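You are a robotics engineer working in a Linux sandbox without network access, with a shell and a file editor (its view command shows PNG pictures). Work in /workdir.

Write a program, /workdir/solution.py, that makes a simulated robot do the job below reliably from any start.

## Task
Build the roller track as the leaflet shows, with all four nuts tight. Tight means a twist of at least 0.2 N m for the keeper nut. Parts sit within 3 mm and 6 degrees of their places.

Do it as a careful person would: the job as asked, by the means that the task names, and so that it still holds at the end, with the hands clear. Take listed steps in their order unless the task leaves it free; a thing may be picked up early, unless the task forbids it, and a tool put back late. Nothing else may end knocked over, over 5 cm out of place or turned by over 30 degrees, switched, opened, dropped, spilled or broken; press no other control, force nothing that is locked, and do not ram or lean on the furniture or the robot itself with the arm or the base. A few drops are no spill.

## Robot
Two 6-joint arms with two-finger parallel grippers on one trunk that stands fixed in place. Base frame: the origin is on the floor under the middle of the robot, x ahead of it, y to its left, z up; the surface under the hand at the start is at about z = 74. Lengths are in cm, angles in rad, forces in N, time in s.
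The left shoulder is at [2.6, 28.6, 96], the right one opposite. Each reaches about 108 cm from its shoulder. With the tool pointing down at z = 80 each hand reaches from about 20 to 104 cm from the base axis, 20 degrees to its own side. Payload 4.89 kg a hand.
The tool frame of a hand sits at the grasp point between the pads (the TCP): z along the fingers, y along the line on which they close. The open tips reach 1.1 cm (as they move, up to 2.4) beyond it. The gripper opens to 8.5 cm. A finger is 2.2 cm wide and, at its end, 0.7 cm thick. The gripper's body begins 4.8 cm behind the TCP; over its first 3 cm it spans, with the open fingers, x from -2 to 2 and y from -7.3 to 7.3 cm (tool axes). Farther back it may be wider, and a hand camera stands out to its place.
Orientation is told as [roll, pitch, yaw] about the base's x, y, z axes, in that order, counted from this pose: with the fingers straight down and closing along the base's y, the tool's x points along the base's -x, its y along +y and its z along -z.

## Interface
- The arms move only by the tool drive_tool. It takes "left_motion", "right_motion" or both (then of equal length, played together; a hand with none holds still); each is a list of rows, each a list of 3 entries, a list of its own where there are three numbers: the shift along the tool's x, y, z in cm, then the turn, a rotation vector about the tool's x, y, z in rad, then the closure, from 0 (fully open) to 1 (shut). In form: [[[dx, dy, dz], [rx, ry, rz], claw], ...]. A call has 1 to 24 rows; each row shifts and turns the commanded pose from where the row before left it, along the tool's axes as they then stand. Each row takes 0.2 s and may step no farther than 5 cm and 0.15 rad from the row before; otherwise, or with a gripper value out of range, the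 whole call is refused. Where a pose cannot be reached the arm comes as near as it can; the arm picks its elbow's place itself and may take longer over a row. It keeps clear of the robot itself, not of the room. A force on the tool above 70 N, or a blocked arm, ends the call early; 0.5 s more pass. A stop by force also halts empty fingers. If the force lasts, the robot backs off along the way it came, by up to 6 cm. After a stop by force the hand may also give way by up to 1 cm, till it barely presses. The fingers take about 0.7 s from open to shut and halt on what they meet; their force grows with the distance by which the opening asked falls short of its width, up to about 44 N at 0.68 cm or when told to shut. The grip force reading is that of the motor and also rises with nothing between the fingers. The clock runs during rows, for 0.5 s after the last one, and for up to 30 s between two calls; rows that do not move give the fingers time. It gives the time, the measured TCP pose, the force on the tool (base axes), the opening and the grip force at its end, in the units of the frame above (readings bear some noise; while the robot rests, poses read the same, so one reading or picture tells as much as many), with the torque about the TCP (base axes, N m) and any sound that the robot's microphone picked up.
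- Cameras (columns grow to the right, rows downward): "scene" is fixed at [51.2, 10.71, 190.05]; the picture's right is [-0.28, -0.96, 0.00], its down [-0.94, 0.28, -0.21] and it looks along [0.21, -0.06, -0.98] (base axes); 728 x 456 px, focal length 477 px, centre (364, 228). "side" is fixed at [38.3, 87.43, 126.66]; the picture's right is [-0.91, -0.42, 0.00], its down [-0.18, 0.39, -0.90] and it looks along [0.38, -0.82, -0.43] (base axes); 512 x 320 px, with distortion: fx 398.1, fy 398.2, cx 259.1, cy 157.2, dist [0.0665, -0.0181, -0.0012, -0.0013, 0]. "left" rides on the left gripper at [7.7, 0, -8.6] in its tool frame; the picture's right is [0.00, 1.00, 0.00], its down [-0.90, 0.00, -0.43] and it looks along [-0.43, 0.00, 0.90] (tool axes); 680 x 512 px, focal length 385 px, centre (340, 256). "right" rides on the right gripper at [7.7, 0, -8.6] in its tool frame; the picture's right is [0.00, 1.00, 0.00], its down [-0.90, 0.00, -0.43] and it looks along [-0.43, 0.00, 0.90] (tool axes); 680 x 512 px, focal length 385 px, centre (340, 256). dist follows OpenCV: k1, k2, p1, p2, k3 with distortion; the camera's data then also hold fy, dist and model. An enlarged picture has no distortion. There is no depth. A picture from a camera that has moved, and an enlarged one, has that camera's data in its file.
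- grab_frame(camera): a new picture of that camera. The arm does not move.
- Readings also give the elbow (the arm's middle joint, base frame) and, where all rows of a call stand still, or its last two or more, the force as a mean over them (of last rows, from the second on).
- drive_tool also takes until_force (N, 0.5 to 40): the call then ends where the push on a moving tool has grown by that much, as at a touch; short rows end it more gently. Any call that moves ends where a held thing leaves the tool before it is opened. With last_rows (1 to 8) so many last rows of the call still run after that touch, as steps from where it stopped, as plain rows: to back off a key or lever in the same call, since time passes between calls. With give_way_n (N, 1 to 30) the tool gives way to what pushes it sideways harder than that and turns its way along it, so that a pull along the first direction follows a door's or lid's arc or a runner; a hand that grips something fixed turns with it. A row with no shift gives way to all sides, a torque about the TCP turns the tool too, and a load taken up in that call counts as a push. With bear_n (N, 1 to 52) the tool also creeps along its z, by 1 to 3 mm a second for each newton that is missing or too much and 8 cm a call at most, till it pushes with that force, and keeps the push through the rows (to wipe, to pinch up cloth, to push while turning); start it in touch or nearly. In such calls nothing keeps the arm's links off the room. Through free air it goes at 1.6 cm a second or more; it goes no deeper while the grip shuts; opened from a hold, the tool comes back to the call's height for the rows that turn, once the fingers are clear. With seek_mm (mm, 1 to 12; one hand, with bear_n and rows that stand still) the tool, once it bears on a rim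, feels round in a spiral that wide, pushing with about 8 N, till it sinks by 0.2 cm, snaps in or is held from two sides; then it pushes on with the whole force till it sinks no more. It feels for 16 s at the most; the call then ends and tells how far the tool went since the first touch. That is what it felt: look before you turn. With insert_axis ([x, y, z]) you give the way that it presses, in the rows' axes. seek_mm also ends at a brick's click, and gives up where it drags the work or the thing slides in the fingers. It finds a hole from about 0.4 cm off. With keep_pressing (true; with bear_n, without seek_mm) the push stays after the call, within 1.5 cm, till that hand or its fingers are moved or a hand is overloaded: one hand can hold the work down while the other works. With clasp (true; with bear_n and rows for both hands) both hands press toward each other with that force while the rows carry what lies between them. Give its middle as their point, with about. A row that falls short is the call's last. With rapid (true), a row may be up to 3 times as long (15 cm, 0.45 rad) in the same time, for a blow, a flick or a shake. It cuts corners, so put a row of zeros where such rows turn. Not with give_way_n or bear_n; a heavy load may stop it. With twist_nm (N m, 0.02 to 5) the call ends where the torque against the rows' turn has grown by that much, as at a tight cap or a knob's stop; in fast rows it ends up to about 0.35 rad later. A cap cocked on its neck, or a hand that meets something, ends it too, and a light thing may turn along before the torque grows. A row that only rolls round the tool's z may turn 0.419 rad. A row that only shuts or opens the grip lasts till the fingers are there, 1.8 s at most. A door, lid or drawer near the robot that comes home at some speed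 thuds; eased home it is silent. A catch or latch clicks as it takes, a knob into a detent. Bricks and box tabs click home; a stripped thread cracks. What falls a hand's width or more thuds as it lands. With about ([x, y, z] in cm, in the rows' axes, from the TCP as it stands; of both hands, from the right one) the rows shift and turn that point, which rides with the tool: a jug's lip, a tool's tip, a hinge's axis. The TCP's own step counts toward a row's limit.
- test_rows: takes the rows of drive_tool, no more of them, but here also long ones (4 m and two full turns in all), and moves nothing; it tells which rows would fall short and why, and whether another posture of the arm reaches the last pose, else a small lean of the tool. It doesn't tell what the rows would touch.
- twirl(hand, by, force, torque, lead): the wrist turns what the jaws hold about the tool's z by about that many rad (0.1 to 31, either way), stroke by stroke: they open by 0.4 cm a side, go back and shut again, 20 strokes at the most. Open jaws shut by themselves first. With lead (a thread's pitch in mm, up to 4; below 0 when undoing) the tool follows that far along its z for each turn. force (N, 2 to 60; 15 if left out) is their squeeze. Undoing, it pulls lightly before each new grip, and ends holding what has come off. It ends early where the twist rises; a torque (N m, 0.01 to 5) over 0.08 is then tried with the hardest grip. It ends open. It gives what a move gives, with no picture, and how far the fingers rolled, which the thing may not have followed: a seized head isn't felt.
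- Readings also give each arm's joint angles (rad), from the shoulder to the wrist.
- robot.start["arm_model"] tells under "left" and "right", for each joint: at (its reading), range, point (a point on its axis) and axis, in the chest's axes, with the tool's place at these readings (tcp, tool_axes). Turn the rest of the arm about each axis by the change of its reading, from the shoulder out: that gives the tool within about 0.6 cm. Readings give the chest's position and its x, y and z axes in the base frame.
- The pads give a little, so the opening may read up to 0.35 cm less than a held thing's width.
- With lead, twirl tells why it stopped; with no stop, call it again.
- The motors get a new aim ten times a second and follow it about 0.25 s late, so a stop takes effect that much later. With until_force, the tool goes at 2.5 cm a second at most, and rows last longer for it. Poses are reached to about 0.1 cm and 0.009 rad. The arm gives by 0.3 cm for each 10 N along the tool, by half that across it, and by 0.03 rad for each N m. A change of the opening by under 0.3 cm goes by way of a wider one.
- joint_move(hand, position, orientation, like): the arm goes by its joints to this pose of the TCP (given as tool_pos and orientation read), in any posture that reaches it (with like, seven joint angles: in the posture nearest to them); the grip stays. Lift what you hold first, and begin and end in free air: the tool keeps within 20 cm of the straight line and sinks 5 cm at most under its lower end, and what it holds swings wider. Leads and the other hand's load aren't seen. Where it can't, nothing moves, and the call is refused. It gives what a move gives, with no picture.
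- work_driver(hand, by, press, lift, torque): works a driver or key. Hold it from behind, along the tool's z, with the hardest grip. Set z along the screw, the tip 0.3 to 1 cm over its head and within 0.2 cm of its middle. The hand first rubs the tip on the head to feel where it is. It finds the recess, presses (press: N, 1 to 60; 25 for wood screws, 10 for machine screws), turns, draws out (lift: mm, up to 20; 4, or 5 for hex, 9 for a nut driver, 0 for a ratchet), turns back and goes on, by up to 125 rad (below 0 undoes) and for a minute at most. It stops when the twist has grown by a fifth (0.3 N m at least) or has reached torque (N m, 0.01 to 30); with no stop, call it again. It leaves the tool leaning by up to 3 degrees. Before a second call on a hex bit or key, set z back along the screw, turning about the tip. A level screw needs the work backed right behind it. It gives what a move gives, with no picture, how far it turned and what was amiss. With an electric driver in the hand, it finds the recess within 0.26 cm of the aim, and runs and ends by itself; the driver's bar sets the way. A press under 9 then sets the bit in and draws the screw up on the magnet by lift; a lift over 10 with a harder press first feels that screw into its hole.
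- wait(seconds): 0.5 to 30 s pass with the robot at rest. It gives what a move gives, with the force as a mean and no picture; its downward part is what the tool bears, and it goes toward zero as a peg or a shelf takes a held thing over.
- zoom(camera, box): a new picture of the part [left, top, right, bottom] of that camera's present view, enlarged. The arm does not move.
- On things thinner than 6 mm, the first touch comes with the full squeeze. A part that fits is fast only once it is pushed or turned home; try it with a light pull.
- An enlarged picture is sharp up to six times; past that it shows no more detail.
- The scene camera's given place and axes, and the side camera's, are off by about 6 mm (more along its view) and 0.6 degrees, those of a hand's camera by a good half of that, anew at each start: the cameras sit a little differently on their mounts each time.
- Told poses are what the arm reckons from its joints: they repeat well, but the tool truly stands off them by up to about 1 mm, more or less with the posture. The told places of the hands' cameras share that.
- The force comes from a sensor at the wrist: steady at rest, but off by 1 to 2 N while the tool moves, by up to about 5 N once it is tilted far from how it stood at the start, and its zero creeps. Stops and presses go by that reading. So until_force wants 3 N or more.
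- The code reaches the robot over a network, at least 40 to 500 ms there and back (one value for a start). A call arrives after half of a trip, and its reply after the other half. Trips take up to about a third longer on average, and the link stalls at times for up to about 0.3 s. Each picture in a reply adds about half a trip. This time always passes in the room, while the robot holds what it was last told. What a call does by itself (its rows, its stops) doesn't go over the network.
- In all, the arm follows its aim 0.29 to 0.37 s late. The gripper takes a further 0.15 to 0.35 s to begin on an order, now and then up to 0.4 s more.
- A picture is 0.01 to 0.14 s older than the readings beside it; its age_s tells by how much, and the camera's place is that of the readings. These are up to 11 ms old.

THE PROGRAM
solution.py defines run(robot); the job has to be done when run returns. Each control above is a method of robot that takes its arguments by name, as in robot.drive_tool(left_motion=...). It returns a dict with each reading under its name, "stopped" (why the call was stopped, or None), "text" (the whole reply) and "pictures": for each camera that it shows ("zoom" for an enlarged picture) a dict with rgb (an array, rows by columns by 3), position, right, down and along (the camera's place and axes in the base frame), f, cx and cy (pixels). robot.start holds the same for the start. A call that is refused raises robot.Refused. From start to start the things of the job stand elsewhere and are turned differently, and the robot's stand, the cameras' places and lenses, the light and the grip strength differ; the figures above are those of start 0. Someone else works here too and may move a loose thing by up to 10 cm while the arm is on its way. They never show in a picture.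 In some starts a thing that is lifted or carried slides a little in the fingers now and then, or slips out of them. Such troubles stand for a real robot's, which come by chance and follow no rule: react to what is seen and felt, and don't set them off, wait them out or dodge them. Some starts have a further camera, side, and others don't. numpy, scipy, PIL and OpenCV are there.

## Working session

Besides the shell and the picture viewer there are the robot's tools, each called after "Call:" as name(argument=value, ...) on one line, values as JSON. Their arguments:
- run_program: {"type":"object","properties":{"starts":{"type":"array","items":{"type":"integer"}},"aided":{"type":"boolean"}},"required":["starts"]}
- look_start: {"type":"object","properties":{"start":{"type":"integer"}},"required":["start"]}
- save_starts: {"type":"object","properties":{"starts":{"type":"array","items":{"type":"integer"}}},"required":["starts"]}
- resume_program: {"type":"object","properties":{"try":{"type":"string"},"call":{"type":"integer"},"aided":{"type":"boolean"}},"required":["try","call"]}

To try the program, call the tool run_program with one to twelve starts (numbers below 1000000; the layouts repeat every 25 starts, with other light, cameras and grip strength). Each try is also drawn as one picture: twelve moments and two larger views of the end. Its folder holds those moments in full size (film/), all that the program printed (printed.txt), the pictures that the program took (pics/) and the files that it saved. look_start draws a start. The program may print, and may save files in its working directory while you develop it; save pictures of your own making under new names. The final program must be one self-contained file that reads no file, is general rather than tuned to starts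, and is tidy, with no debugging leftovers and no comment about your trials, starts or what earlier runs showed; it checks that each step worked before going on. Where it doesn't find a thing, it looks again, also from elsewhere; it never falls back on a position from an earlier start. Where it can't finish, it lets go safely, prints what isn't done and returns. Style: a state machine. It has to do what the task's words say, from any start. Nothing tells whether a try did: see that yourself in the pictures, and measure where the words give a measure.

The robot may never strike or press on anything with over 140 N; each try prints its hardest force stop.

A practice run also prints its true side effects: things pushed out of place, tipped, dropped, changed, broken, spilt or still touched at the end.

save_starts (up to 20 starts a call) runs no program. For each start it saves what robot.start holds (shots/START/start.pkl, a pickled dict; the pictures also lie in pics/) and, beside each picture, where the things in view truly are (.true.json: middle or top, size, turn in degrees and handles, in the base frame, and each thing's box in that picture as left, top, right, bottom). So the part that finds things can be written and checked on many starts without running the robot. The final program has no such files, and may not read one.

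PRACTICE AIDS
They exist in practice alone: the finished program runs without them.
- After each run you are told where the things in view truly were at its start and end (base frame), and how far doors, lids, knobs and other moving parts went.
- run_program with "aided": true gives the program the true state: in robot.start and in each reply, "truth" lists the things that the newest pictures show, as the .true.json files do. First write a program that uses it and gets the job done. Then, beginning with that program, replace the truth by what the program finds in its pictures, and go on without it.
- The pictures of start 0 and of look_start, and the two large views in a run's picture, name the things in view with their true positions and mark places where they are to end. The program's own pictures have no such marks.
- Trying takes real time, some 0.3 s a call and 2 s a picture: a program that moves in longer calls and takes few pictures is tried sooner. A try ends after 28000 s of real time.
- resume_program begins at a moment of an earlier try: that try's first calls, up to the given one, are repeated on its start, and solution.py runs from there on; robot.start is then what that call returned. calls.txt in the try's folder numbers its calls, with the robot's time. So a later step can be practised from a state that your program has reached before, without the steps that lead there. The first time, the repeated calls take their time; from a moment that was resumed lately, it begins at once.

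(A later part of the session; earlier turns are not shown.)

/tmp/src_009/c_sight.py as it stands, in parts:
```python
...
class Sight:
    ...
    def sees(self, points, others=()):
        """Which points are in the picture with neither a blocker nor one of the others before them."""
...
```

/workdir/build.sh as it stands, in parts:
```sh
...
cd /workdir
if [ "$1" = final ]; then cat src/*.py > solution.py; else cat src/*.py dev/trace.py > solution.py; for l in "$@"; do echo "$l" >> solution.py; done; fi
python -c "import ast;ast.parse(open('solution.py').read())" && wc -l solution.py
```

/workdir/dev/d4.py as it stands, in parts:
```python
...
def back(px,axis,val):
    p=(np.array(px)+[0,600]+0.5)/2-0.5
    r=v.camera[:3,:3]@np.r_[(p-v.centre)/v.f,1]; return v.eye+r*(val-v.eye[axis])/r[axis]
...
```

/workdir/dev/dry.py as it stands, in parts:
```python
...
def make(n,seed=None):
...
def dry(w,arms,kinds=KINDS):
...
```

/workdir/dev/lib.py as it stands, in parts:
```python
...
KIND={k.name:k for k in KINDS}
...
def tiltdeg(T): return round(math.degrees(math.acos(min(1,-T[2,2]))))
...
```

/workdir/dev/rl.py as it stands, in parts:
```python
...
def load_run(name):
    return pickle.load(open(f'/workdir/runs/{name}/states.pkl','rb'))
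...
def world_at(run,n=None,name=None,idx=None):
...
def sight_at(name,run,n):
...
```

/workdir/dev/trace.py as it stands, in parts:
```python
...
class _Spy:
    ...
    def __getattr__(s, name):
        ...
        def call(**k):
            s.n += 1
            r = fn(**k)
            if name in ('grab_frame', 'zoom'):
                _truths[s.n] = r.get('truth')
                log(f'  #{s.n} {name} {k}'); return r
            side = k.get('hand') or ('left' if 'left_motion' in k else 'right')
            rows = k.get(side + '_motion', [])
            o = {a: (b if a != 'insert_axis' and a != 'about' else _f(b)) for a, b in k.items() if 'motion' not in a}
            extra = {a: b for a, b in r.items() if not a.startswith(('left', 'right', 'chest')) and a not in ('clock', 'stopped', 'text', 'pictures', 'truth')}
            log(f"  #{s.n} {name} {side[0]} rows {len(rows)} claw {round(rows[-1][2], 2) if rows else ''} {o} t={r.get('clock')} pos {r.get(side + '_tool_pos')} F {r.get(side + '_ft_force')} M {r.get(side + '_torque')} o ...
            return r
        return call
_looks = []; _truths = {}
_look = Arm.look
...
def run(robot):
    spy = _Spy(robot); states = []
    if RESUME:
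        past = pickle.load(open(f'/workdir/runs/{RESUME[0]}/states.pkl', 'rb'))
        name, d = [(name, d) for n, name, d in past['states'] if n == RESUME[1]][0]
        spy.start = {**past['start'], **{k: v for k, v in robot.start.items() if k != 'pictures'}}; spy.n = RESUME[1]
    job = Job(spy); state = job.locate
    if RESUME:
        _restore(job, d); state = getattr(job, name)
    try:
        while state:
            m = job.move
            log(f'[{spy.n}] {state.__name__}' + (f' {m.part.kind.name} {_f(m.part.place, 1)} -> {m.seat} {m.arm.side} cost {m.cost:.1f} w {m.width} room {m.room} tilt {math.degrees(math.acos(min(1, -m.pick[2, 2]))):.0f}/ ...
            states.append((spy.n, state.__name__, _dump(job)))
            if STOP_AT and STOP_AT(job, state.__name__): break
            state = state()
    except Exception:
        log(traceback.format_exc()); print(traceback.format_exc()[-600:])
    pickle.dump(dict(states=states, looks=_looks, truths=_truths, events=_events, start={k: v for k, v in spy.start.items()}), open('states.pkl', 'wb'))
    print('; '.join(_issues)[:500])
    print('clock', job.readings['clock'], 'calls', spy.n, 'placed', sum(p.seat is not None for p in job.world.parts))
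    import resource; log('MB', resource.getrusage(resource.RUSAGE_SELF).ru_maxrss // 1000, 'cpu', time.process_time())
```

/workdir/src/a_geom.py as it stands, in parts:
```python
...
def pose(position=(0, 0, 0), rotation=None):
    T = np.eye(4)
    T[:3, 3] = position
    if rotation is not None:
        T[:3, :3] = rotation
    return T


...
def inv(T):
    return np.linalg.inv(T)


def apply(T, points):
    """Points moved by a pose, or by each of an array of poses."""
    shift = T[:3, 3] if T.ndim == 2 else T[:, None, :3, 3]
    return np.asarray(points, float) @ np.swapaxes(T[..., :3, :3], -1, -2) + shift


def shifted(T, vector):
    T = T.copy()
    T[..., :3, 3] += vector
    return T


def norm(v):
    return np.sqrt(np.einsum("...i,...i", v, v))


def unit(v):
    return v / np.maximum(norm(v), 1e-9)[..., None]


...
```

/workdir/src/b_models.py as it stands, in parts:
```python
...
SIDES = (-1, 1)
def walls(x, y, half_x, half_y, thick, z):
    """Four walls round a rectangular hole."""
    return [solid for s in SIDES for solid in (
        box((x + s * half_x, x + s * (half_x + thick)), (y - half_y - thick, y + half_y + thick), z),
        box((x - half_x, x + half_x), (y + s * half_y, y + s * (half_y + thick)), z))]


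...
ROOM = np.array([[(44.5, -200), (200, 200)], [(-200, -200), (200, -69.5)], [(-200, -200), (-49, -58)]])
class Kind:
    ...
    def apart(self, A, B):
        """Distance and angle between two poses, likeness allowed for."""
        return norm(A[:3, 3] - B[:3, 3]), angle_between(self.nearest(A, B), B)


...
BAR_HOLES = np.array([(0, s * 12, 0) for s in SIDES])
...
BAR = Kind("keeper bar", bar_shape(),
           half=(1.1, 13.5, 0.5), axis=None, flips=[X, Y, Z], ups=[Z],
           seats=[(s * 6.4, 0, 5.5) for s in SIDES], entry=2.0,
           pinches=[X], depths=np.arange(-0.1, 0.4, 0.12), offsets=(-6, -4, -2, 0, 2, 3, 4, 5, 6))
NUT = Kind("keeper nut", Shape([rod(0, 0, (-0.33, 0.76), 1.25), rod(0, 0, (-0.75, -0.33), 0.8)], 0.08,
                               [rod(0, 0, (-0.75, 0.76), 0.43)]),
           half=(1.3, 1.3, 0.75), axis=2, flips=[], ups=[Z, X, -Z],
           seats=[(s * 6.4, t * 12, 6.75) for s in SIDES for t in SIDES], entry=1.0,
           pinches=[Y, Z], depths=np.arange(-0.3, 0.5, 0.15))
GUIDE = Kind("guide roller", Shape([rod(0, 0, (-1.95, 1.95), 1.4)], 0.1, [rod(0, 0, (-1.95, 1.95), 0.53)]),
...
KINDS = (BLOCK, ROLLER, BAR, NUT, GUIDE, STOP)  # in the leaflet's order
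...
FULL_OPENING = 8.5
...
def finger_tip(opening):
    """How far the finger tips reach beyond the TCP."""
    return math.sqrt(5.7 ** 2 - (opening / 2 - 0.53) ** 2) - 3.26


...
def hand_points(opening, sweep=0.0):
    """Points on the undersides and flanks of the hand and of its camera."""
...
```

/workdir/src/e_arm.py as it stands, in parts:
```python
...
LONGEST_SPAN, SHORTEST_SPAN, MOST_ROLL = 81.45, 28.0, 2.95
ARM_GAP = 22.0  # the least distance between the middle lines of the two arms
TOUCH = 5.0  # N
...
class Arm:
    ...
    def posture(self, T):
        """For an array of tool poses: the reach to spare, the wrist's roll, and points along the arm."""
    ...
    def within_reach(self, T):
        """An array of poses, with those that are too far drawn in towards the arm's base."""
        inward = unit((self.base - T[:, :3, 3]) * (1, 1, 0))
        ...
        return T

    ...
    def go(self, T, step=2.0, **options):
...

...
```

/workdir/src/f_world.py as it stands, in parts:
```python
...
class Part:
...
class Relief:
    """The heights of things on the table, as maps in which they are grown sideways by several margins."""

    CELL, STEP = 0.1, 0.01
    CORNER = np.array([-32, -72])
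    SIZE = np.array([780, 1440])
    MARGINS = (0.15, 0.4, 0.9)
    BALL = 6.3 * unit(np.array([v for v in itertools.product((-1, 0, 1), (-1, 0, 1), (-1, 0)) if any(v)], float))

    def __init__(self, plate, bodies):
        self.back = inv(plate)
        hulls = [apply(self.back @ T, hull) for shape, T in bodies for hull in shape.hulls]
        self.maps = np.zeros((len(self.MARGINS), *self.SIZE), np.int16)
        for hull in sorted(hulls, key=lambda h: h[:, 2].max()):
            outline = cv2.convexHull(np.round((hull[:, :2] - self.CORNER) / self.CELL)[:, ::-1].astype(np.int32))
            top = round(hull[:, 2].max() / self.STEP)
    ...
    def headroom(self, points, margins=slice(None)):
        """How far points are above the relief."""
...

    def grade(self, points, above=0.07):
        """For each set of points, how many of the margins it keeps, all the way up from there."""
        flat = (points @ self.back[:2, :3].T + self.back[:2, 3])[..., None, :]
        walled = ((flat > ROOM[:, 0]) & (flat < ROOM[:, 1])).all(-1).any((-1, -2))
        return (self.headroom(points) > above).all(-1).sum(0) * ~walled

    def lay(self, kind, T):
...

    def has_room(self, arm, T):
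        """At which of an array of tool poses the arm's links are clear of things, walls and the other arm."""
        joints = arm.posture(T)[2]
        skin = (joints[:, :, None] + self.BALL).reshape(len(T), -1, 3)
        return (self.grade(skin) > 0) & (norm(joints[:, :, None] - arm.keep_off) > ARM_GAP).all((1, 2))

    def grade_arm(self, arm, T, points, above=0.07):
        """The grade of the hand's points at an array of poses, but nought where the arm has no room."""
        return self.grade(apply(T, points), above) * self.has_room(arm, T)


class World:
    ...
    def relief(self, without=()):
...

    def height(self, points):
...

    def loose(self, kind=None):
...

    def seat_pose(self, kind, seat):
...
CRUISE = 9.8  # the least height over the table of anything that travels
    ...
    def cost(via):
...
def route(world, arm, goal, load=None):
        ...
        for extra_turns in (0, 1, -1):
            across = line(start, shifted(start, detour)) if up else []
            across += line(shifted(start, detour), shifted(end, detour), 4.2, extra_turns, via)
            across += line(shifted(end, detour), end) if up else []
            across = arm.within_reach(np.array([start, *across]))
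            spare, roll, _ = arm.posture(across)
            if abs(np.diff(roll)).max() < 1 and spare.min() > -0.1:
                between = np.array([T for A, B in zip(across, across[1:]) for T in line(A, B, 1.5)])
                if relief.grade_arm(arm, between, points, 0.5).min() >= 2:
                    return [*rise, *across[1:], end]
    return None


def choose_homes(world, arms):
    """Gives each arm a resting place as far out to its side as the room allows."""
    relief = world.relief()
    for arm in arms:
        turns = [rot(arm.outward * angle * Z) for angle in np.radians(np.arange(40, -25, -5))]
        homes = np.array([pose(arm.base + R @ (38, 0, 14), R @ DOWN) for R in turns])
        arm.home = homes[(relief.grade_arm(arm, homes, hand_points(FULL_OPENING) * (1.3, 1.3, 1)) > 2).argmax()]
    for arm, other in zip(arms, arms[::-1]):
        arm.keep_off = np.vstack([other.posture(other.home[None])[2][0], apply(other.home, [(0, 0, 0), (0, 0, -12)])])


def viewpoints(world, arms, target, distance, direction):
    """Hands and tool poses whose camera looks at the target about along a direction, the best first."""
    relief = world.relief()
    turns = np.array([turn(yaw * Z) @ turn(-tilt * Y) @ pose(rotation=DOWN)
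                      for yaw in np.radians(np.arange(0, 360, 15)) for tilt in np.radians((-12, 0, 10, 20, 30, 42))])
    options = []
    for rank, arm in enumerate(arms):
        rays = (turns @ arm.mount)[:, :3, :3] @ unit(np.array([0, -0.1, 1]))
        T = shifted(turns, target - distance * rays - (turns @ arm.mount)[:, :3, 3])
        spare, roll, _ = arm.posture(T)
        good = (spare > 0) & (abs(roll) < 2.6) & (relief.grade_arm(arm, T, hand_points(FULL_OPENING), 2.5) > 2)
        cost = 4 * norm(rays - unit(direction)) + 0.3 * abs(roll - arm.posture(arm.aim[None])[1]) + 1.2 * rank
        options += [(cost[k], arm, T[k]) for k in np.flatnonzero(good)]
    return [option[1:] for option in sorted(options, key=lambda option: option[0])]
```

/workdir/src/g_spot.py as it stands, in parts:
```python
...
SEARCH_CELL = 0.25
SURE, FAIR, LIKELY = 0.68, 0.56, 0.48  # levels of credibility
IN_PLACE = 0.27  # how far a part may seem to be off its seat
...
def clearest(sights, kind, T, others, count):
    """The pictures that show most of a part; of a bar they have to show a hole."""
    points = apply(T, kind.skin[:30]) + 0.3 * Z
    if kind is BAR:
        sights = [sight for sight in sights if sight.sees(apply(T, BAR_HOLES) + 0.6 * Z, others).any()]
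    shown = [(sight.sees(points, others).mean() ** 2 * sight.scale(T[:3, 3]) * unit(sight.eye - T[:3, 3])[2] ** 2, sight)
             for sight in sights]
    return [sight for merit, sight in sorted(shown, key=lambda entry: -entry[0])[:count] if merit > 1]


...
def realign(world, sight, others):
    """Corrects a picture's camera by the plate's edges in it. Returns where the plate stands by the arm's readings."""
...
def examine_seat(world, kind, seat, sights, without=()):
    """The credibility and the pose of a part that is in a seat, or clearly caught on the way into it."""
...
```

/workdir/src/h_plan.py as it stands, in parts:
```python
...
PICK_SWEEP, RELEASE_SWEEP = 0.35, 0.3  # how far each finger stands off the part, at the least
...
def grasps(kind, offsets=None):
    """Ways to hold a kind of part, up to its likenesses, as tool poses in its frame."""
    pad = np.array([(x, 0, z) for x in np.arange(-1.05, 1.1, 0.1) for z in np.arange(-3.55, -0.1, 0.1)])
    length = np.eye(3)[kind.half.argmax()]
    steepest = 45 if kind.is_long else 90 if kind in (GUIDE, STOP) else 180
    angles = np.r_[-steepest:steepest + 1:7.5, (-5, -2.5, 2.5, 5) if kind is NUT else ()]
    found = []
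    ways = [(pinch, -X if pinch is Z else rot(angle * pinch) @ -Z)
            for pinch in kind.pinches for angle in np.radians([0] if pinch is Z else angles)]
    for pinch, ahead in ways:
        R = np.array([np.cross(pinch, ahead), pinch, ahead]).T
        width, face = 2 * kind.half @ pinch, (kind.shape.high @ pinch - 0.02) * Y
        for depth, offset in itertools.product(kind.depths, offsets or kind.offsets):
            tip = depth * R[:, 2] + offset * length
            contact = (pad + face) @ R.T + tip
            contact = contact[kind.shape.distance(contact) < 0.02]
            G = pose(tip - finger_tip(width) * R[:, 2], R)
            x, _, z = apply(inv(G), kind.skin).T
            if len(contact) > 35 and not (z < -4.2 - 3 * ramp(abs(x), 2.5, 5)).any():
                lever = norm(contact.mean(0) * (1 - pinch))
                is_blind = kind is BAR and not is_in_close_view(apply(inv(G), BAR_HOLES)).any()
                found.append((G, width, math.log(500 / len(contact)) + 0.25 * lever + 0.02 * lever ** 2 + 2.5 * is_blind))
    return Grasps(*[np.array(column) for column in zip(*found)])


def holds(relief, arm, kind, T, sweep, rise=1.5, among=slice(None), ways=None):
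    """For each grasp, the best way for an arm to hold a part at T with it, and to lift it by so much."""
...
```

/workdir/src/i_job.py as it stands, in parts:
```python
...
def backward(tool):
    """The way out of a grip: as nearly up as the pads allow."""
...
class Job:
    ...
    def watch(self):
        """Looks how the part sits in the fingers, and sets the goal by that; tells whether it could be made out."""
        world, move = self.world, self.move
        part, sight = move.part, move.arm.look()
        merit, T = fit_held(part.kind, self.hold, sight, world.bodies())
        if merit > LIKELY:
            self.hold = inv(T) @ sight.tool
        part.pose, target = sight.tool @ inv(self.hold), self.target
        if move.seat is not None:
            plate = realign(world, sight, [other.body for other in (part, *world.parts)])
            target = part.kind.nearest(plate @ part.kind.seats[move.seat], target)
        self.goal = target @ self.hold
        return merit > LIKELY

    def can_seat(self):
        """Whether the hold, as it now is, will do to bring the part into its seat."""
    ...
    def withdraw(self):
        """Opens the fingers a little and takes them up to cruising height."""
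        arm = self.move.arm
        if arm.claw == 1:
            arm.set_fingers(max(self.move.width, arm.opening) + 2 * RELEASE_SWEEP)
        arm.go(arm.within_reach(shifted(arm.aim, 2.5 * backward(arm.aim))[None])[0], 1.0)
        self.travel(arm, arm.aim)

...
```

```bash
cd /workdir && python - <<'E'
def sub(p,a,b):
    s=open(p).read(); assert s.count(a)==1,(p,a,s.count(a)); open(p,'w').write(s.replace(a,b))
sub('src/g_spot.py','''of a bar they have to show a hole."""
    points = apply(T, kind.skin[:30]) + 0.3 * Z
    if kind is BAR:
        sights = [sight for sight in sights if sight.sees(apply(T, BAR_HOLES) + 0.6 * Z, others).any()]
''','''of a bar, those that show an end, if any do."""
    points = apply(T, kind.skin[:30]) + 0.3 * Z
    if kind is BAR:
        ends = apply(T, [hole + s * X for hole in BAR_HOLES for s in SIDES]) + 0.6 * Z
        sights = [sight for sight in sights if sight.sees(ends, others).any()] or sights
''')
sub('src/f_world.py','''    def grade(self, points, above=0.07):
        """For each set of points, how many of the margins it keeps, all the way up from there."""
        flat = (points @ self.back[:2, :3].T + self.back[:2, 3])[..., None, :]
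        walled = ((flat > ROOM[:, 0]) & (flat < ROOM[:, 1])).all(-1).any((-1, -2))
        return (self.headroom(points) > above).all(-1).sum(0) * ~walled
''','''    def wall_gap(self, points):
        """For each set of points, how near it comes to the room's walls."""
        flat = (points @ self.back[:2, :3].T + self.back[:2, 3])[..., None, :]
        return norm(flat - np.clip(flat, ROOM[:, 0], ROOM[:, 1])).min((-1, -2))

    def grade(self, points, above=0.07):
        """For each set of points, how many of the margins it keeps, all the way up from there."""
        return (self.headroom(points) > above).all(-1).sum(0) * (self.wall_gap(points) > 0.5)
''')
sub('src/f_world.py','''    def has_room(self, arm, T):
        """At which of an array of tool poses the arm's links are clear of things, walls and the other arm."""
        joints = arm.posture(T)[2]
        skin = (joints[:, :, None] + self.BALL).reshape(len(T), -1, 3)
        return (self.grade(skin) > 0) & (norm(joints[:, :, None] - arm.keep_off) > ARM_GAP).all((1, 2))
''','''    def has_room(self, arm, T, wall_margin=1.0):
        """At which of an array of tool poses the arm's links are clear of things, walls and the other arm."""
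        joints = arm.posture(T)[2]
        skin = (joints[:, :, None] + self.BALL).reshape(len(T), -1, 3)
        return ((self.headroom(skin, 0) > 0).all(1) & (self.wall_gap(joints) > ARM_RADIUS + wall_margin)
                & (norm(joints[:, :, None] - arm.keep_off) > ARM_GAP).all((1, 2)))
''')
sub('src/f_world.py','BALL = 6.3 * unit(','BALL = ARM_RADIUS * unit(')
sub('src/e_arm.py','ARM_GAP = 22.0  #','ARM_RADIUS = 6.3\nARM_GAP = 22.0  #')
sub('src/f_world.py','''        arm.home = homes[(relief.grade_arm(arm, homes, hand_points(FULL_OPENING) * (1.3, 1.3, 1)) > 2).argmax()]
''','''        is_free = relief.grade(apply(homes, hand_points(FULL_OPENING) * (1.5, 1.5, 1))) > 2
        arm.home = homes[(is_free & relief.has_room(arm, homes, 6.0)).argmax()]
''')
sub('src/f_world.py','''        good = (spare > 0) & (abs(roll) < 2.6) & (relief.grade_arm(arm, T, hand_points(FULL_OPENING), 2.5) > 2)
''','''        is_free = relief.grade(apply(T, hand_points(FULL_OPENING)), 2.5) > 2
        good = (spare > 0) & (abs(roll) < 2.6) & is_free & relief.has_room(arm, T, 4.0)
''')
sub('src/f_world.py','''                if relief.grade_arm(arm, between, points, 0.5).min() >= 2:
''','''                is_clear = relief.grade_arm(arm, between, points, 0.5) >= 2
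                if is_clear[is_clear[:4].argmax():].all():  # it may begin a little too near to something
''')
sub('src/i_job.py','''        arm.go(arm.within_reach(shifted(arm.aim, 2.5 * backward(arm.aim))[None])[0], 1.0)
        self.travel''','''        if self.world.height(arm.aim[:3, 3]) < 2 * CRUISE:
            arm.go(arm.within_reach(shifted(arm.aim, 2.5 * backward(arm.aim))[None])[0], 1.0)
        self.travel''')
sub('src/g_spot.py','SURE, FAIR, LIKELY = 0.68, 0.56, 0.48  #','SURE, FAIR, LIKELY, FAINT = 0.68, 0.56, 0.48, 0.36  #')
sub('src/i_job.py','''        if merit > LIKELY:
            self.hold''','''        if merit > FAINT:
            self.hold''')
sub('src/i_job.py','''        return merit > LIKELY

    def can_seat''','''        return merit > FAINT

    def can_seat''')
sub('dev/trace.py','''            r = fn(**k)
''','''            r = fn(**k)
            _replies.append((name, k, {a: (b if a != 'pictures' else {c: {x: y for x, y in p.items() if x != 'rgb'} for c, p in b.items()}) for a, b in r.items() if a not in ('text', 'truth')}))
''')
sub('dev/trace.py','_looks = []; _truths = {}','_looks = []; _truths = {}; _replies = []')
sub('dev/trace.py','dict(states=states, looks','dict(states=states, replies=_replies, looks')
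E
cat > dev/reg.py <<'E'
"""Replays the seat checks of recorded runs: the first confirm of each seat."""
from rl import *
for name in sys.argv[1:]:
    run=load_run(name); S=run['states']; seen=set(); out=[]; ns=[l[0] for l in run['looks']]
    for i,(n,nm,d) in enumerate(S[:-1]):
        if nm!='confirm': continue
        side,kn,T,width,pick,room,goal,seat,*_=d['move']; kind=KIND[kn]
        if (kn,seat) in seen: continue
        seen.add((kn,seat))
        w,arms,_=world_at(run,idx=i); s=sight_at(name,run,min(k for k in ns if k>n))
        p=Part(kind,w.seat_pose(kind,seat)); realign(w,s,[o.body for o in (p,*w.parts)])
        m,T=examine_seat(w,kind,seat,[s]); dd=kind.apart(p.pose,T)[0]
        out.append(f"{kn.split()[1][:2]}{m*100:.0f}"+(f'/{dd:.2f}' if dd>0.15 else ''))
    print(name,' '.join(out),flush=True)
E
cd dev; export OPENBLAS_NUM_THREADS=1; (timeout 500 python reg.py $(ls ../runs | grep '^009') > o1.txt 2>&1 & timeout 500 python reg.py $(ls ../runs | grep '^010') > o2.txt 2>&1; wait); cat o1.txt o2.txt
```

```text
009_start25 bl84 bl86 bl89 bl88 bl83 bl84 ro92 ro85 ro86 ba89 ba98 nu90 nu93 nu93 nu89 ro84 ro89 st97
009_start27 bl90 bl90 bl87 bl85 bl81 bl85 ro77 ro72 ro86 ba95 ba90 nu89 nu84 nu90 nu93
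009_start28 bl88 bl91 bl86 bl87 bl82 bl85 ro80 ro83 ro79 ba95 ba97 nu92 nu90 nu92 nu95 ro88 ro89 st95
009_start29 bl90 bl91 bl94 bl65 bl87
009_start36 bl91 bl91 bl85 bl89 bl91 bl96 ro70 ro80 ro78 ba95 ba82 nu89 nu91 nu90 nu77 ro89 ro90 st94
009_start37 bl91 bl91 bl90 bl81 bl90 bl92 ro85 ro83 ro86 ba97 ba97 nu88 nu69 nu89 nu88 ro85 ro87
009_start39 bl93 bl87 bl85 bl88 bl83 bl78 ro79 ro78 ro85 ba91
009_start42 bl93 bl89 bl91 bl89 bl85 bl91 ro85 ro74 ro82 ba98 ba96 nu97 nu93 nu87 nu88 ro87 ro93 st97
009_start43 bl94 bl86 bl92 bl84 bl80 bl91 ro76 ro82 ro78 ba89 ba97 nu91 nu80 nu97 nu85 ro87 ro89 st97
009_start44 bl91 bl85 bl82 bl88 bl83 bl83 ro68 ro64 ro81 ba98 ba90 nu96 nu92 nu86 nu93 ro95 ro87 st97
010_start50 bl81 bl90 bl96 bl81 bl84 bl78 ro72 ro67 ro70 ba89 ba95
010_start51 bl86 bl81 bl81 bl79 bl78 bl94 ro75 ro89 ro79 ba97 ba93
010_start52 bl90 bl83 bl90 bl87 bl85 bl97 ro89 ro79 ro83 ba95 ba93
010_start54 bl87 bl81 bl91 bl94 bl93 bl89 ro79 ro85 ro77 ba97 ba97
010_start55 bl94 bl92 bl85 bl82 bl82 bl86 ro80 ro83 ro81 ba93 ba97
010_start56 bl91 bl94 bl89 bl86 bl90 bl83 ro83 ro84 ro82 ba83 ba95
010_start57 bl89
010_start64 bl90 bl79 bl84 bl86 bl81 bl78 ro83 ro83 ro79 ba90 ba81
010_start67 bl90 bl86 bl90 bl89 bl87 bl87 ro78 ro74 ro72 ba88 ba93
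010_start69 bl95 bl86 bl86 bl79 bl92 bl91 ro75 ro69 ro81 ba95 ba92
```

```bash
cd /workdir/dev; export OPENBLAS_NUM_THREADS=1; (timeout 560 python dry.py 0 1 2 3 4 5 6 7 8 9 > o1.txt 2>&1 & timeout 560 python dry.py 10 11 12 13 14 15 16 17 18 19 > o2.txt 2>&1; wait); cut -c1-330 o1.txt o2.txt
```

```text
0 bar>Noner c8.3 t23/23 r1 | 3s
1 nut>Noner c7.1 t15/15 r2 | 4s
2 bar>Noner c3.5 t0/0 r2 | nut>2r c3.7 t5/5 r3 | nut>Noner c5.8 t15/15 r3 | nut>Noner c6.0 t15/15 r2 | 2s
3 bar>Noner c2.6 t0/0 r3 | nut>Noner c6.3 t15/15 r2 | nut>Noner c5.8 t15/15 r3 | 2s
4 bar>Noner c2.7 t0/0 r3 | nut>2r c3.7 t5/5 r3 | nut>Noner c5.7 t15/15 r3 | 2s
5 nut>Noner c6.6 t15/15 r2 | 3s
6 nut>Noner c6.2 t8/8 r3 | 2s
7 nut>Noner c6.4 t15/15 r3 | 4s
8 2s
9 nut>Noner c6.1 t15/15 r3 | 2s
[0, 0, 0, 0, 0, 0, 0, 0, 0, 0, 0, 0, 0, 0, 0, 0, 0, 0, 0, 0, 0, 0, 0, 0, 0, 0, 0, 0, 0, 0, 0, 0, 0, 0, 0, 0, 0, 0, 0, 0, 0, 0, 0, 0, 0, 0, 0, 0, 0, 0, 0, 0, 0, 0, 0, 0, 0, 0, 0, 0, 0, 0, 0, 0, 0, 0, 0, 0, 0, 0, 0, 0, 0, 0, 0, 0, 0, 0, 0, 0]
MB 132
10 nut>Noner c6.0 t15/15 r2 | 2s
11 rol>Nonel c2.7 t0/0 r1 | nut>Noner c5.9 t15/15 r3 | nut>Noner c6.4 t15/15 r2 | 3s
12 rol>Nonel c2.7 t0/0 r2 | nut>Noner c6.3 t15/15 r2 | nut>Noner c5.8 t15/15 r3 | 5s
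13 nut>Noner c7.2 t23/23 r3 | 2s
14 bar>0r c5.8 t8/8 r1 | nut>1r c3.6 t5/5 r3 | nut>0r c3.5 t5/5 r3 | nut>2r c4.0 t8/8 r3 | nut>Noner c9.4 t23/23 r3 | nut>3l c4.5 t8/8 r3 | 3s
15 bar>Nonel c2.8 t0/0 r3 | nut>Noner c6.8 t23/23 r3 | nut>Noner c5.7 t15/15 r3 | 2s
16 nut>Noner c4.7 t0/0 r3 | 2s
17 blo>1r c5.5 t23/23 r1 | nut>3l c4.6 t8/8 r3 | nut>0r c4.0 t8/8 r3 | 3s
18 blo>4l c6.3 t23/23 r1 | rol>Nonel c2.8 t0/0 r2 | nut>0r c3.4 t5/5 r3 NOROUTE0 | 3s
19 nut>Noner c7.2 t8/8 r3 | nut>3l c4.5 t8/8 r3 | 2s
[0, 0, 0, 0, 0, 0, 0, 0, 0, 0, 0, 0, 0, 0, 0, 0, 0, 0, 0, 0, 0, 0, 0, 0, 0, 0, 0, 0, 0, 0, 0, 0, 0, 0, 0, 0, 0, 0, 0, 0, 0, 0, 0, 0, 0, 0, 0, 0, 0, 0, 0, 0, 0, 0, 0, 0, 0, 0, 0, 0, 0, 0, 0, 0, 0, 0, 0, 0, 0, 0, 0, 0, 0, 0, 0, 0, 0, 0, 0, 0, 0]
MB 136
```

```bash
cd /workdir/dev; export OPENBLAS_NUM_THREADS=1; cat > v2.py <<'E'
import dry
from dry import *
_route=route
def route2(w,a,goal,load=None):
    r=_route(w,a,goal,load)
    if r is None:
        rel=w.relief(); pts=hand_points(round(max(a.opening, FULL_OPENING * (1 - a.claw)), 1))
        print(a.side,'from',a.aim[:3,3],'to',goal[:3,3],tiltdeg(goal),'local',apply(inv(w.plate),goal[:3,3]))
        ends=np.array([a.aim,goal]); lifts=np.maximum(CRUISE - w.height(apply(ends, pts)).min(1), 0); E=a.within_reach(shifted(ends, lifts[:, None] * Z))
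        print(lifts,rel.grade(apply(E,pts),0.5),rel.has_room(a,E),rel.wall_gap(a.posture(E)[2]),a.posture(E)[:2])
    return r
dry.route=route2
w,arms=make(int(sys.argv[1]),*map(int,sys.argv[2:])); print(dry.dry(w,arms))
E
timeout 300 python v2.py 18
```

```text
Traceback (most recent call last):
  File "/workdir/dev/v2.py", line 13, in <module>
    w,arms=make(int(sys.argv[1]),*map(int,sys.argv[2:])); print(dry.dry(w,arms))
                                                                ^^^^^^^
AttributeError: 'function' object has no attribute 'dry'
```

```bash
cd /workdir/dev; export OPENBLAS_NUM_THREADS=1; sed -i 's/^import dry$/import dry as D/; s/^dry.route/D.route/; s/dry.dry(/dry(/' v2.py; timeout 300 python v2.py 18
```

```text
right from [ 91.4   -12.     86.047] to [ 77.497 -50.231  79.73 ] 5 local [ -7.503 -50.231   5.73 ]
[0.    6.332] [3 3] [ True False] [25.459  7.297] (array([ 0.67, 19.42]), array([0.975, 1.279]))
['blo>4l c6.3 t23/23 r1', 'rol>Nonel c2.8 t0/0 r2', 'nut>0r c3.4 t5/5 r3 NOROUTE0', '5s']
```

```bash
cd /workdir && python - <<'E'
def sub(p,a,b):
    s=open(p).read(); assert s.count(a)==1,(p,a,s.count(a)); open(p,'w').write(s.replace(a,b))
sub('src/f_world.py','''                is_clear = relief.grade_arm(arm, between, points, 0.5) >= 2
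''','''                is_clear = (relief.grade(apply(between, points), 0.5) >= 2) & relief.has_room(arm, between, 0.4)
''')
sub('src/f_world.py','''    def grade_arm(self, arm, T, points, above=0.07):''','''    def grade_arm(self, arm, T, points):''')
sub('src/f_world.py','''self.grade(apply(T, points), above) * self.has_room(arm, T)''','''self.grade(apply(T, points)) * self.has_room(arm, T)''')
E
grep -n 'grade_arm' src/*.py; cd dev; export OPENBLAS_NUM_THREADS=1; (timeout 560 python drop.py 3 50 > o1.txt 2>&1 & (timeout 100 python dry.py 18; timeout 250 python drop.py 4 30;  timeout 200 python drop.py 5 20) > o2.txt 2>&1; wait); cut -c1-250 o1.txt o2.txt
```

```text
src/f_world.py:77:    def grade_arm(self, arm, T, points):
src/h_plan.py:68:            room = relief.grade_arm(arm, tools[choice[k], k], hand_points(width, sweep))
src/h_plan.py:212:                if arm.reaches(tools).all() and relief.grade_arm(arm, tools, hand_points(ends.widths[0], PICK_SWEEP)).all():
src/i_job.py:123:        room = self.world.relief().grade_arm(arm, poses, hand_points(self.move.width))
1 [-0.9 -8.3  7. ] up [-0. -0. -1.] x [-0.2  1.  -0. ] nut>Noner c2.6 t0/0 r3 | nut>Noner c2.5 t0/0 r3 | nut>Noner c2.5 t0/0 r3 | nut>Noner c2.5 t0/0 r3 | nut>Noner c2.5 t0/0 r3 | nut>Noner c2.5 t0/0 r3 |  42s
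2 [ 3.1 -3.5  1.8] up [-0.  0. -1.] x [-0.4 -0.9 -0. ] NO PLAN keeper nut [1] [array([ 3., -3.,  2.])] | 1s 1s
3 [ 2.2 20.3  1.8] up [-0.  0. -1.] x [ 0.3 -1.  -0. ] nut>Nonel c8.3 t52/38 r3 | sto>Noner c0.8 t8/8 r3 | nut>Noner c0.7 t0/0 r3 | nut>Noner c10.7 t60/30 r3 | 3s 8s
6 [11.4 30.5  0.8] up [-0.  0. -1.] x [-0.2  1.  -0. ] rol>Nonel c2.5 t8/8 r3 | NO PLAN keeper nut [1] [array([11., 31.,  1.])] | 1s 1s
8 [ -9.2 -13.9   1.3] up [1. 0. 0.] x [0. 0. 1.] NO PLAN keeper nut [0] [array([ -9., -14.,   1.])] | 1s 1s
10 [ 7.2 38.8  0.8] up [-0.  0. -1.] x [-0.6 -0.8 -0. ] NO PLAN keeper nut [0] [array([ 7., 39.,  1.])] | 0s 0s
12 [ -0.8 -25.7   0.8] up [-0. -0. -1.] x [ 0. -1. -0.] nut>Noner c3.5 t8/8 r2 | nut>Noner c2.5 t0/0 r3 | nut>Noner c2.5 t0/0 r3 | nut>Noner c2.5 t0/0 r3 | nut>Noner c2.5 t0/0 r3 | nut>Noner c2.5 t0/0 r3 |  48s
14 [9.  9.  1.3] up [ 1. -0.  0.] x [-0.  0.  1.] NO PLAN keeper nut [2] [array([9., 9., 1.])] | 1s 1s
15 [-6.3  1.6  7. ] up [-0.  0. -1.] x [-1.   0.2 -0. ] nut>Noner c8.3 t45/45 r3 | nut>Nonel c0.9 t0/0 r3 | nut>Nonel c11.2 t53/38 r2 | 5s 10s
16 [ 2.7 -6.6  7. ] up [-0.  0. -1.] x [ 0.4 -0.9 -0. ] nut>Noner c2.6 t0/0 r3 | nut>Noner c2.5 t0/0 r3 | nut>Noner c2.5 t0/0 r3 | nut>Noner c2.5 t0/0 r3 | nut>Noner c2.5 t0/0 r3 | nut>Noner c2.5 t0/0 r3 |  39s
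17 [ 1.1 23.4  0.8] up [-0.  0. -1.] x [-1.  -0.1 -0. ] NO PLAN keeper nut [0] [array([ 1., 23.,  1.])] | 1s 1s
20 [  1.9 -12.9   1.8] up [-0.  0. -1.] x [ 0.3 -0.9 -0. ] NO PLAN keeper nut [1] [array([  2., -13.,   2.])] | 1s 1s
21 [ 7.9 20.5  0.8] up [-0. -0. -1.] x [-0.2 -1.  -0. ] nut>Nonel c3.4 t0/0 r2 | nut>Noner c2.5 t0/0 r3 | nut>Noner c2.5 t0/0 r3 | nut>Noner c2.5 t0/0 r3 | nut>Noner c2.5 t0/0 r3 | nut>Noner c2.5 t0/0 r3 |  35s
24 [ 7.  21.5  0.8] up [-0. -0. -1.] x [ 0.8 -0.5 -0. ] nut>Nonel c3.2 t0/0 r2 | nut>Noner c2.5 t0/0 r3 | nut>Noner c2.5 t0/0 r3 | nut>Noner c2.5 t0/0 r3 | nut>Noner c2.5 t0/0 r3 | nut>Noner c2.5 t0/0 r3 |  35s
25 [  6.  -24.5   0.8] up [-0.  0. -1.] x [-0.2 -1.  -0. ] nut>Noner c3.0 t0/0 r2 | nut>Noner c2.5 t0/0 r3 | nut>Noner c2.5 t0/0 r3 | nut>Noner c2.5 t0/0 r3 | nut>Noner c2.5 t0/0 r3 | nut>Noner c2.5 t0/0 r3 |  36s
26 [ -0.5 -20.3   0.8] up [-0.  0. -1.] x [ 1.  0. -0.] NO PLAN keeper nut [2] [array([ -0., -20.,   1.])] | 1s 1s
28 [-1.4 14.5  1.8] up [0. 0. 1.] x [1.  0.1 0. ] NO PLAN keeper nut [3] [array([-1., 15.,  2.])] | 1s 1s
32 [-0.8 12.9  1.8] up [-0.  0. -1.] x [-0.9  0.5 -0. ] NO PLAN keeper nut [1] [array([-1., 13.,  2.])] | 1s 1s
34 [9.2 6.6 1.8] up [-0.  0. -1.] x [-1.   0.2 -0. ] NO PLAN keeper nut [3] [array([9., 7., 2.])] | 1s 1s
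37 [-6.7 10.2  6.7] up [-0.  0. -1.] x [-0.1  1.  -0. ] nut>Nonel c3.7 t7/8 r2 | nut>Noner c2.5 t0/0 r3 | nut>Noner c2.5 t0/0 r3 | nut>Noner c2.5 t0/0 r3 | nut>Noner c2.5 t0/0 r3 | nut>Noner c2.5 t0/0 r3 |  35s
38 [-2.1  0.2  7. ] up [-0.  0. -1.] x [ 1.  -0.1 -0. ] nut>Noner c2.6 t0/0 r3 | nut>Noner c2.5 t0/0 r3 | nut>Noner c2.5 t0/0 r3 | nut>Noner c2.5 t0/0 r3 | nut>Noner c2.5 t0/0 r3 | nut>Noner c2.5 t0/0 r3 |  31s
42 [  6.  -24.    0.8] up [-0. -0. -1.] x [ 1.  -0.3 -0. ] nut>Noner c2.7 t0/0 r3 | nut>Noner c2.5 t0/0 r3 | nut>Noner c2.5 t0/0 r3 | nut>Noner c2.5 t0/0 r3 | nut>Noner c2.5 t0/0 r3 | nut>Noner c2.5 t0/0 r3 |  38s
43 [-4.1 13.7  3.5] up [-0.  0. -1.] x [-0.6 -0.8 -0. ] nut>Noner c3.9 t0/0 r1 | nut>Noner c2.5 t0/0 r3 | nut>Noner c2.5 t0/0 r3 | nut>Noner c2.5 t0/0 r3 | nut>Noner c2.5 t0/0 r3 | nut>Noner c2.5 t0/0 r3 |  38s
45 [ 3.9 20.7  0.8] up [-0.  0. -1.] x [ 1.   0.1 -0. ] nut>Nonel c4.0 t0/0 r1 | nut>Noner c2.5 t0/0 r3 | nut>Noner c2.5 t0/0 r3 | nut>Noner c2.5 t0/0 r3 | nut>Noner c2.5 t0/0 r3 | nut>Noner c2.5 t0/0 r3 |  44s
48 [ 5.3 16.4  2.3] up [ 1. -0.  0.] x [-0.  0.  1.] NO PLAN keeper nut [0] [array([ 5., 16.,  2.])] | 1s 1s
49 [10.1 10.3  0.8] up [-0.  0. -1.] x [-1.  -0.1 -0. ] NO PLAN keeper nut [1] [array([10., 10.,  1.])] | 1s 1s
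keeper nut failed 24 of 50
18 blo>4l c6.3 t23/23 r1 | rol>Nonel c2.8 t0/0 r2 | nut>0r c3.4 t5/5 r3 | 5s
[0, 0, 0, 0, 0, 0, 0]
MB 130
2 [9.9 2.7 1.4] up [1. 0. 0.] x [-0. -0.  1.] NO PLAN guide roller [1] [array([10.,  3.,  1.])] | 1s 1s
15 [9.4 2.5 2. ] up [0. 0. 1.] x [ 1.  -0.2  0. ] NO PLAN guide roller [1] [array([9., 2., 2.])] | 1s 1s
guide roller failed 2 of 30
18 [11.5 11.   2. ] up [1. 0. 0.] x [-0. -0.  1.] NO PLAN length stop [0] [array([11., 11.,  2.])] | 0s 0s
length stop failed 1 of 20
```

```bash
cd /workdir && python - <<'E'
def sub(p,a,b):
    s=open(p).read(); assert s.count(a)==1,(p,a,s.count(a)); open(p,'w').write(s.replace(a,b))
sub('src/b_models.py','''pinches=[Y, Z], depths=np.arange(-0.3, 0.5, 0.15))''','''pinches=[Y, Z], depths=np.arange(-0.3, 0.5, 0.15), offsets=(-1.2, -0.8, 0, 0.8, 1.2))''')
sub('src/h_plan.py','''            tip = depth * R[:, 2] + offset * length
''','''            if kind is NUT and offset and not 0.5 < ahead @ Z < 0.9:
                continue  # a nut is held off its middle only to turn it over
            tip = depth * R[:, 2] + offset * length
''')
E
cd dev; export OPENBLAS_NUM_THREADS=1; cat > v3.py <<'E'
from dry import *
print(len(grasps(NUT).poses))
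for n in (0,4):
  for rest in NUT.rests[1:]:
    w,arms=make(n)
    for k in KINDS[:4]:
        ps=[p for p in w.parts if p.kind is k]
        for s,p in enumerate(ps[:len(ps)-(k is NUT)]): p.seat=s; p.pose=w.seat_pose(k,s)
    p=w.loose(NUT)[0]; p.pose=w.plate@pose((-15,-20,0))@rest
    t0=time.time(); print(dry(w,arms,[NUT]),time.time()-t0)
E
timeout 300 python v3.py
```

```text
230
['nut>Noner c0.7 t0/0 r3', 'nut>Noner c10.7 t60/30 r3', '6s'] 8.173047542572021
['nut>Noner c2.5 t0/0 r3', 'nut>Noner c2.5 t0/0 r3', 'nut>Noner c2.5 t0/0 r3', 'nut>Noner c2.5 t0/0 r3', 'nut>Noner c2.5 t0/0 r3', 'nut>Noner c2.5 t0/0 r3', 'nut>Noner c2.5 t0/0 r3', 'nut>Noner c2.5 t0/0 r3', 'nut>Noner c2.5 t0/0 r3', 'nut>Noner c2.5 t0/0 r3', 'nut>Noner c2.5 t0/0 r3', 'nut>Noner c2.5 t0/0 r3', 'nut>Noner c2.5 t0/0 r3', 'nut>Noner c2.5 t0/0 r3', 'nut>Noner c2.5 t0/0 r3', 'NO PLAN keeper nut [3] [array([-18., -15.,   1.])]', '14s'] 166.89030957221985
['nut>Nonel c11.8 t53/38 r3', '1s'] 1.1143240928649902
['nut>Noner c3.1 t7/8 r3', 'nut>Noner c2.6 t0/0 r3', 'nut>Noner c2.5 t0/0 r3', 'nut>Noner c2.5 t0/0 r3', 'nut>Noner c2.5 t0/0 r3', 'nut>Noner c2.5 t0/0 r3', 'nut>Noner c2.5 t0/0 r3', 'nut>Noner c2.5 t0/0 r3', 'nut>Noner c2.5 t0/0 r3', 'nut>Noner c2.5 t0/0 r3', 'nut>Noner c2.5 t0/0 r3', 'nut>Noner c2.5 t0/0 r3', 'nut>Noner c2.5 t0/0 r3', 'nut>Noner c2.5 t0/0 r3', 'nut>Noner c2.5 t0/0 r3', 'NO PLAN keeper nut [3] [array([-21.,  -0.,   1.])]', '7s'] 97.0340883731842
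```

```bash
cd /workdir/dev; export OPENBLAS_NUM_THREADS=1; cat > v4.py <<'E'
from dry import *
G=grasps(NUT)
w,arms=make(0); w.parts=[]
rel=w.relief(); a=arms[0]
c=[holds(rel,a,NUT,w.plate@pose((-15,-20,0))@r,PICK_SWEEP) for r in NUT.rests]
for k,g in enumerate(G.poses):
    ang=round(math.degrees(math.atan2(g[0,2],-g[2,2])))
    if ang>=90: print(ang,(g[:3,3]+finger_tip(2.6)*g[:3,2]).round(2),[round(float(h.cost[k]),1) for h in c],round(G.costs[k],1))
E
timeout 300 python v4.py | head -70
```

```text
180 [0.   0.   0.45] [inf, inf, 0.0] 2.5
172 [0.06 0.   0.45] [inf, inf, 0.3] 2.5
165 [0.12 0.   0.43] [inf, inf, inf] 2.4
158 [0.11 0.   0.28] [inf, inf, inf] 2.6
158 [0.17 0.   0.42] [inf, inf, inf] 2.4
150 [0.8 0.  0. ] [inf, inf, 1.6] 2.5
150 [0.88 0.   0.13] [inf, inf, 1.6] 2.3
150 [0.15 0.   0.26] [inf, inf, inf] 2.6
150 [0.95 0.   0.26] [inf, inf, inf] 2.2
150 [0.22 0.   0.39] [inf, inf, inf] 2.4
150 [1.02 0.   0.39] [inf, inf, inf] 2.1
142 [ 0.71  0.   -0.12] [inf, inf, 2.2] 2.5
142 [0.8 0.  0. ] [inf, inf, 2.2] 2.3
142 [1.2 0.  0. ] [inf, inf, 2.2] 2.6
142 [0.89 0.   0.12] [inf, inf, inf] 2.2
142 [1.29 0.   0.12] [inf, inf, inf] 2.6
142 [0.18 0.   0.24] [inf, inf, inf] 2.6
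142 [0.98 0.   0.24] [inf, inf, inf] 2.1
142 [1.38 0.   0.24] [inf, inf, inf] 2.6
142 [0.27 0.   0.36] [inf, inf, inf] 2.3
142 [1.07 0.   0.36] [inf, inf, inf] 2.1
142 [1.47 0.   0.36] [inf, inf, inf] 2.6
135 [ 0.99  0.   -0.21] [inf, inf, 2.8] 2.5
135 [ 0.69  0.   -0.11] [inf, inf, 2.8] 2.3
135 [ 1.09  0.   -0.11] [inf, inf, 2.8] 2.4
135 [0.8 0.  0. ] [inf, inf, inf] 2.2
135 [1.2 0.  0. ] [inf, inf, inf] 2.5
135 [0.91 0.   0.11] [inf, inf, inf] 2.1
135 [1.31 0.   0.11] [inf, inf, inf] 2.4
135 [0.21 0.   0.21] [inf, inf, inf] 2.6
135 [1.01 0.   0.21] [inf, inf, inf] 2.1
135 [1.41 0.   0.21] [inf, inf, inf] 2.5
135 [0.32 0.   0.32] [inf, inf, inf] 2.4
135 [1.12 0.   0.32] [inf, inf, inf] 2.1
135 [1.52 0.   0.32] [inf, inf, inf] 2.4
128 [ 0.56  0.   -0.18] [inf, inf, inf] 2.4
128 [ 0.96  0.   -0.18] [inf, inf, inf] 2.3
128 [ 0.68  0.   -0.09] [inf, inf, inf] 2.2
128 [ 1.08  0.   -0.09] [inf, inf, inf] 2.3
128 [0.8 0.  0. ] [inf, inf, inf] 2.1
128 [1.2 0.  0. ] [inf, inf, inf] 2.3
128 [0.92 0.   0.09] [inf, inf, inf] 2.0
128 [1.32 0.   0.09] [inf, inf, inf] 2.3
128 [0.24 0.   0.18] [inf, inf, inf] 2.5
128 [1.04 0.   0.18] [inf, inf, inf] 2.1
128 [1.44 0.   0.18] [inf, inf, inf] 2.3
128 [0.36 0.   0.27] [inf, inf, inf] 2.2
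128 [1.16 0.   0.27] [inf, inf, inf] 2.0
128 [1.56 0.   0.27] [inf, inf, inf] 2.3
120 [0.26 0.   0.15] [inf, inf, inf] 2.4
120 [0.39 0.   0.22] [inf, inf, inf] 2.2
112 [0.28 0.   0.11] [inf, 2.7, inf] 2.3
112 [0.42 0.   0.17] [inf, inf, inf] 2.1
105 [0.29 0.   0.08] [inf, 2.3, inf] 2.3
105 [0.43 0.   0.12] [inf, 2.3, inf] 2.1
98 [0.15 0.   0.02] [inf, 2.0, inf] 2.6
98 [0.3  0.   0.04] [inf, 2.0, inf] 2.3
98 [0.45 0.   0.06] [inf, 2.0, inf] 2.0
90 [ 0.15  0.   -0.  ] [inf, 1.9, inf] 2.4
90 [ 0.3  0.  -0. ] [inf, 1.9, inf] 2.2
90 [ 0.45  0.   -0.  ] [inf, 1.9, inf] 1.9
```

```bash
cd /workdir; sed -i 's/offsets=(-1.2, -0.8, 0, 0.8, 1.2))/offsets=(-0.5, 0, 0.5))/' src/b_models.py; cd dev; export OPENBLAS_NUM_THREADS=1; timeout 300 python v4.py | grep -v 'inf, inf, inf' | head -30;  timeout 300 python v3.py | cut -c1-200
```

```text
180 [0.   0.   0.45] [inf, inf, 0.0] 2.5
172 [0.06 0.   0.45] [inf, inf, 0.3] 2.5
150 [0.57 0.   0.13] [inf, inf, 1.6] 2.4
142 [0.5 0.  0. ] [inf, inf, 2.2] 2.6
112 [0.28 0.   0.11] [inf, 2.7, inf] 2.3
105 [0.29 0.   0.08] [inf, 2.3, inf] 2.3
105 [0.43 0.   0.12] [inf, 2.3, inf] 2.1
98 [0.15 0.   0.02] [inf, 2.0, inf] 2.6
98 [0.3  0.   0.04] [inf, 2.0, inf] 2.3
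98 [0.45 0.   0.06] [inf, 2.0, inf] 2.0
90 [ 0.15  0.   -0.  ] [inf, 1.9, inf] 2.4
90 [ 0.3  0.  -0. ] [inf, 1.9, inf] 2.2
90 [ 0.45  0.   -0.  ] [inf, 1.9, inf] 1.9
190
['nut>Noner c0.7 t0/0 r3', 'nut>Noner c10.7 t60/30 r3', '4s'] 5.098538875579834
['nut>Noner c2.5 t0/0 r3', 'nut>Noner c2.5 t0/0 r3', 'nut>Noner c2.5 t0/0 r3', 'nut>Noner c2.5 t0/0 r3', 'nut>Noner c2.5 t0/0 r3', 'nut>Noner c2.5 t0/0 r3', 'nut>Noner c2.5 t0/0 r3', 'nut>Noner c2.5 t
['nut>Nonel c11.8 t53/38 r3', '1s'] 1.093637228012085
['nut>Noner c3.1 t7/8 r3', 'nut>Noner c2.6 t0/0 r3', 'nut>Noner c2.5 t0/0 r3', 'nut>Noner c2.5 t0/0 r3', 'nut>Noner c2.5 t0/0 r3', 'nut>Noner c2.5 t0/0 r3', 'nut>Noner c2.5 t0/0 r3', 'nut>Noner c2.5 t
```

```bash
cd /workdir; sed -n 24,50p src/h_plan.py; grep -n 'offsets=' src/b_models.py; pgrep -af python | head
```

```text
@functools.lru_cache(None)
def grasps(kind, offsets=None):
    """Ways to hold a kind of part, up to its likenesses, as tool poses in its frame."""
    pad = np.array([(x, 0, z) for x in np.arange(-1.05, 1.1, 0.1) for z in np.arange(-3.55, -0.1, 0.1)])
    length = np.eye(3)[kind.half.argmax()]
    steepest = 45 if kind.is_long else 90 if kind in (GUIDE, STOP) else 180
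    angles = np.r_[-steepest:steepest + 1:7.5, (-5, -2.5, 2.5, 5) if kind is NUT else ()]
    found = []
    ways = [(pinch, -X if pinch is Z else rot(angle * pinch) @ -Z)
            for pinch in kind.pinches for angle in np.radians([0] if pinch is Z else angles)]
    for pinch, ahead in ways:
        R = np.array([np.cross(pinch, ahead), pinch, ahead]).T
        width, face = 2 * kind.half @ pinch, (kind.shape.high @ pinch - 0.02) * Y
        for depth, offset in itertools.product(kind.depths, offsets or kind.offsets):
            if kind is NUT and offset and not 0.5 < ahead @ Z < 0.9:
                continue  # a nut is held off its middle only to turn it over
            tip = depth * R[:, 2] + offset * length
            contact = (pad + face) @ R.T + tip
            contact = contact[kind.shape.distance(contact) < 0.02]
            G = pose(tip - finger_tip(width) * R[:, 2], R)
            x, _, z = apply(inv(G), kind.skin).T
            if len(contact) > 35 and not (z < -4.2 - 3 * ramp(abs(x), 2.5, 5)).any():
                lever = norm(contact.mean(0) * (1 - pinch))
                is_blind = kind is BAR and not is_in_close_view(apply(inv(G), BAR_HOLES)).any()
                found.append((G, width, math.log(500 / len(contact)) + 0.25 * lever + 0.02 * lever ** 2 + 2.5 * is_blind))
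    return Grasps(*[np.array(column) for column in zip(*found)])
65:    def __init__(self, name, shape, half, axis, flips, ups, seats, entry, pinches, depths, offsets=(0,)):
138:              pinches=[Y], depths=(0.25, 0.5, 0.8, 1.2), offsets=range(-4, 5))
142:           pinches=[X], depths=np.arange(-0.1, 0.4, 0.12), offsets=(-6, -4, -2, 0, 2, 3, 4, 5, 6))
147:           pinches=[Y, Z], depths=np.arange(-0.3, 0.5, 0.15), offsets=(-0.5, 0, 0.5))
155:            pinches=[X, Y], depths=(-2.2, -1.5, -0.8, -0.3, 0, 0.3, 0.6), offsets=(-2, 0, 2))
```

```bash
cd /workdir && python - <<'E'
def sub(p,a,b):
    s=open(p).read(); assert s.count(a)==1,(p,a,s.count(a)); open(p,'w').write(s.replace(a,b))
sub('src/h_plan.py','''            if kind is NUT and offset and not 0.5 < ahead @ Z < 0.9:
                continue  # a nut is held off its middle only to turn it over
''','''            is_for_turning_over = kind is NUT and offset != 0
            if is_for_turning_over and not 0.5 < ahead @ Z < 0.9:
                continue
''')
sub('src/h_plan.py','''            if len(contact) > 35 and not''','''            if len(contact) > (24 if is_for_turning_over else 35) and not''')
E
cd dev; export OPENBLAS_NUM_THREADS=1; timeout 100 python v4.py | grep -v 'inf, inf, inf' | head -12;  timeout 200 python v3.py | cut -c1-200
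```

```text
180 [0.   0.   0.45] [inf, inf, 0.0] 2.5
172 [0.06 0.   0.45] [inf, inf, 0.3] 2.5
150 [0.5 0.  0. ] [inf, inf, 1.6] 2.7
150 [0.57 0.   0.13] [inf, inf, 1.6] 2.4
142 [ 0.41  0.   -0.12] [inf, inf, 2.2] 3.0
142 [0.5 0.  0. ] [inf, inf, 2.2] 2.6
135 [ 0.39  0.   -0.11] [inf, inf, 2.8] 2.7
112 [0.28 0.   0.11] [inf, 2.7, inf] 2.3
105 [0.29 0.   0.08] [inf, 2.3, inf] 2.3
105 [0.43 0.   0.12] [inf, 2.3, inf] 2.1
98 [0.15 0.   0.02] [inf, 2.0, inf] 2.6
98 [0.3  0.   0.04] [inf, 2.0, inf] 2.3
200
['nut>Noner c0.7 t0/0 r3', 'nut>Noner c10.7 t60/30 r3', '5s'] 6.958122253417969
['nut>Noner c8.4 t45/45 r3', 'nut>Noner c10.8 t60/30 r3', '3s'] 4.228733062744141
['nut>Nonel c11.8 t53/38 r3', '1s'] 1.773310899734497
['nut>Noner c8.5 t45/45 r3', 'nut>Nonel c11.0 t53/38 r3', '2s'] 3.8097732067108154
```

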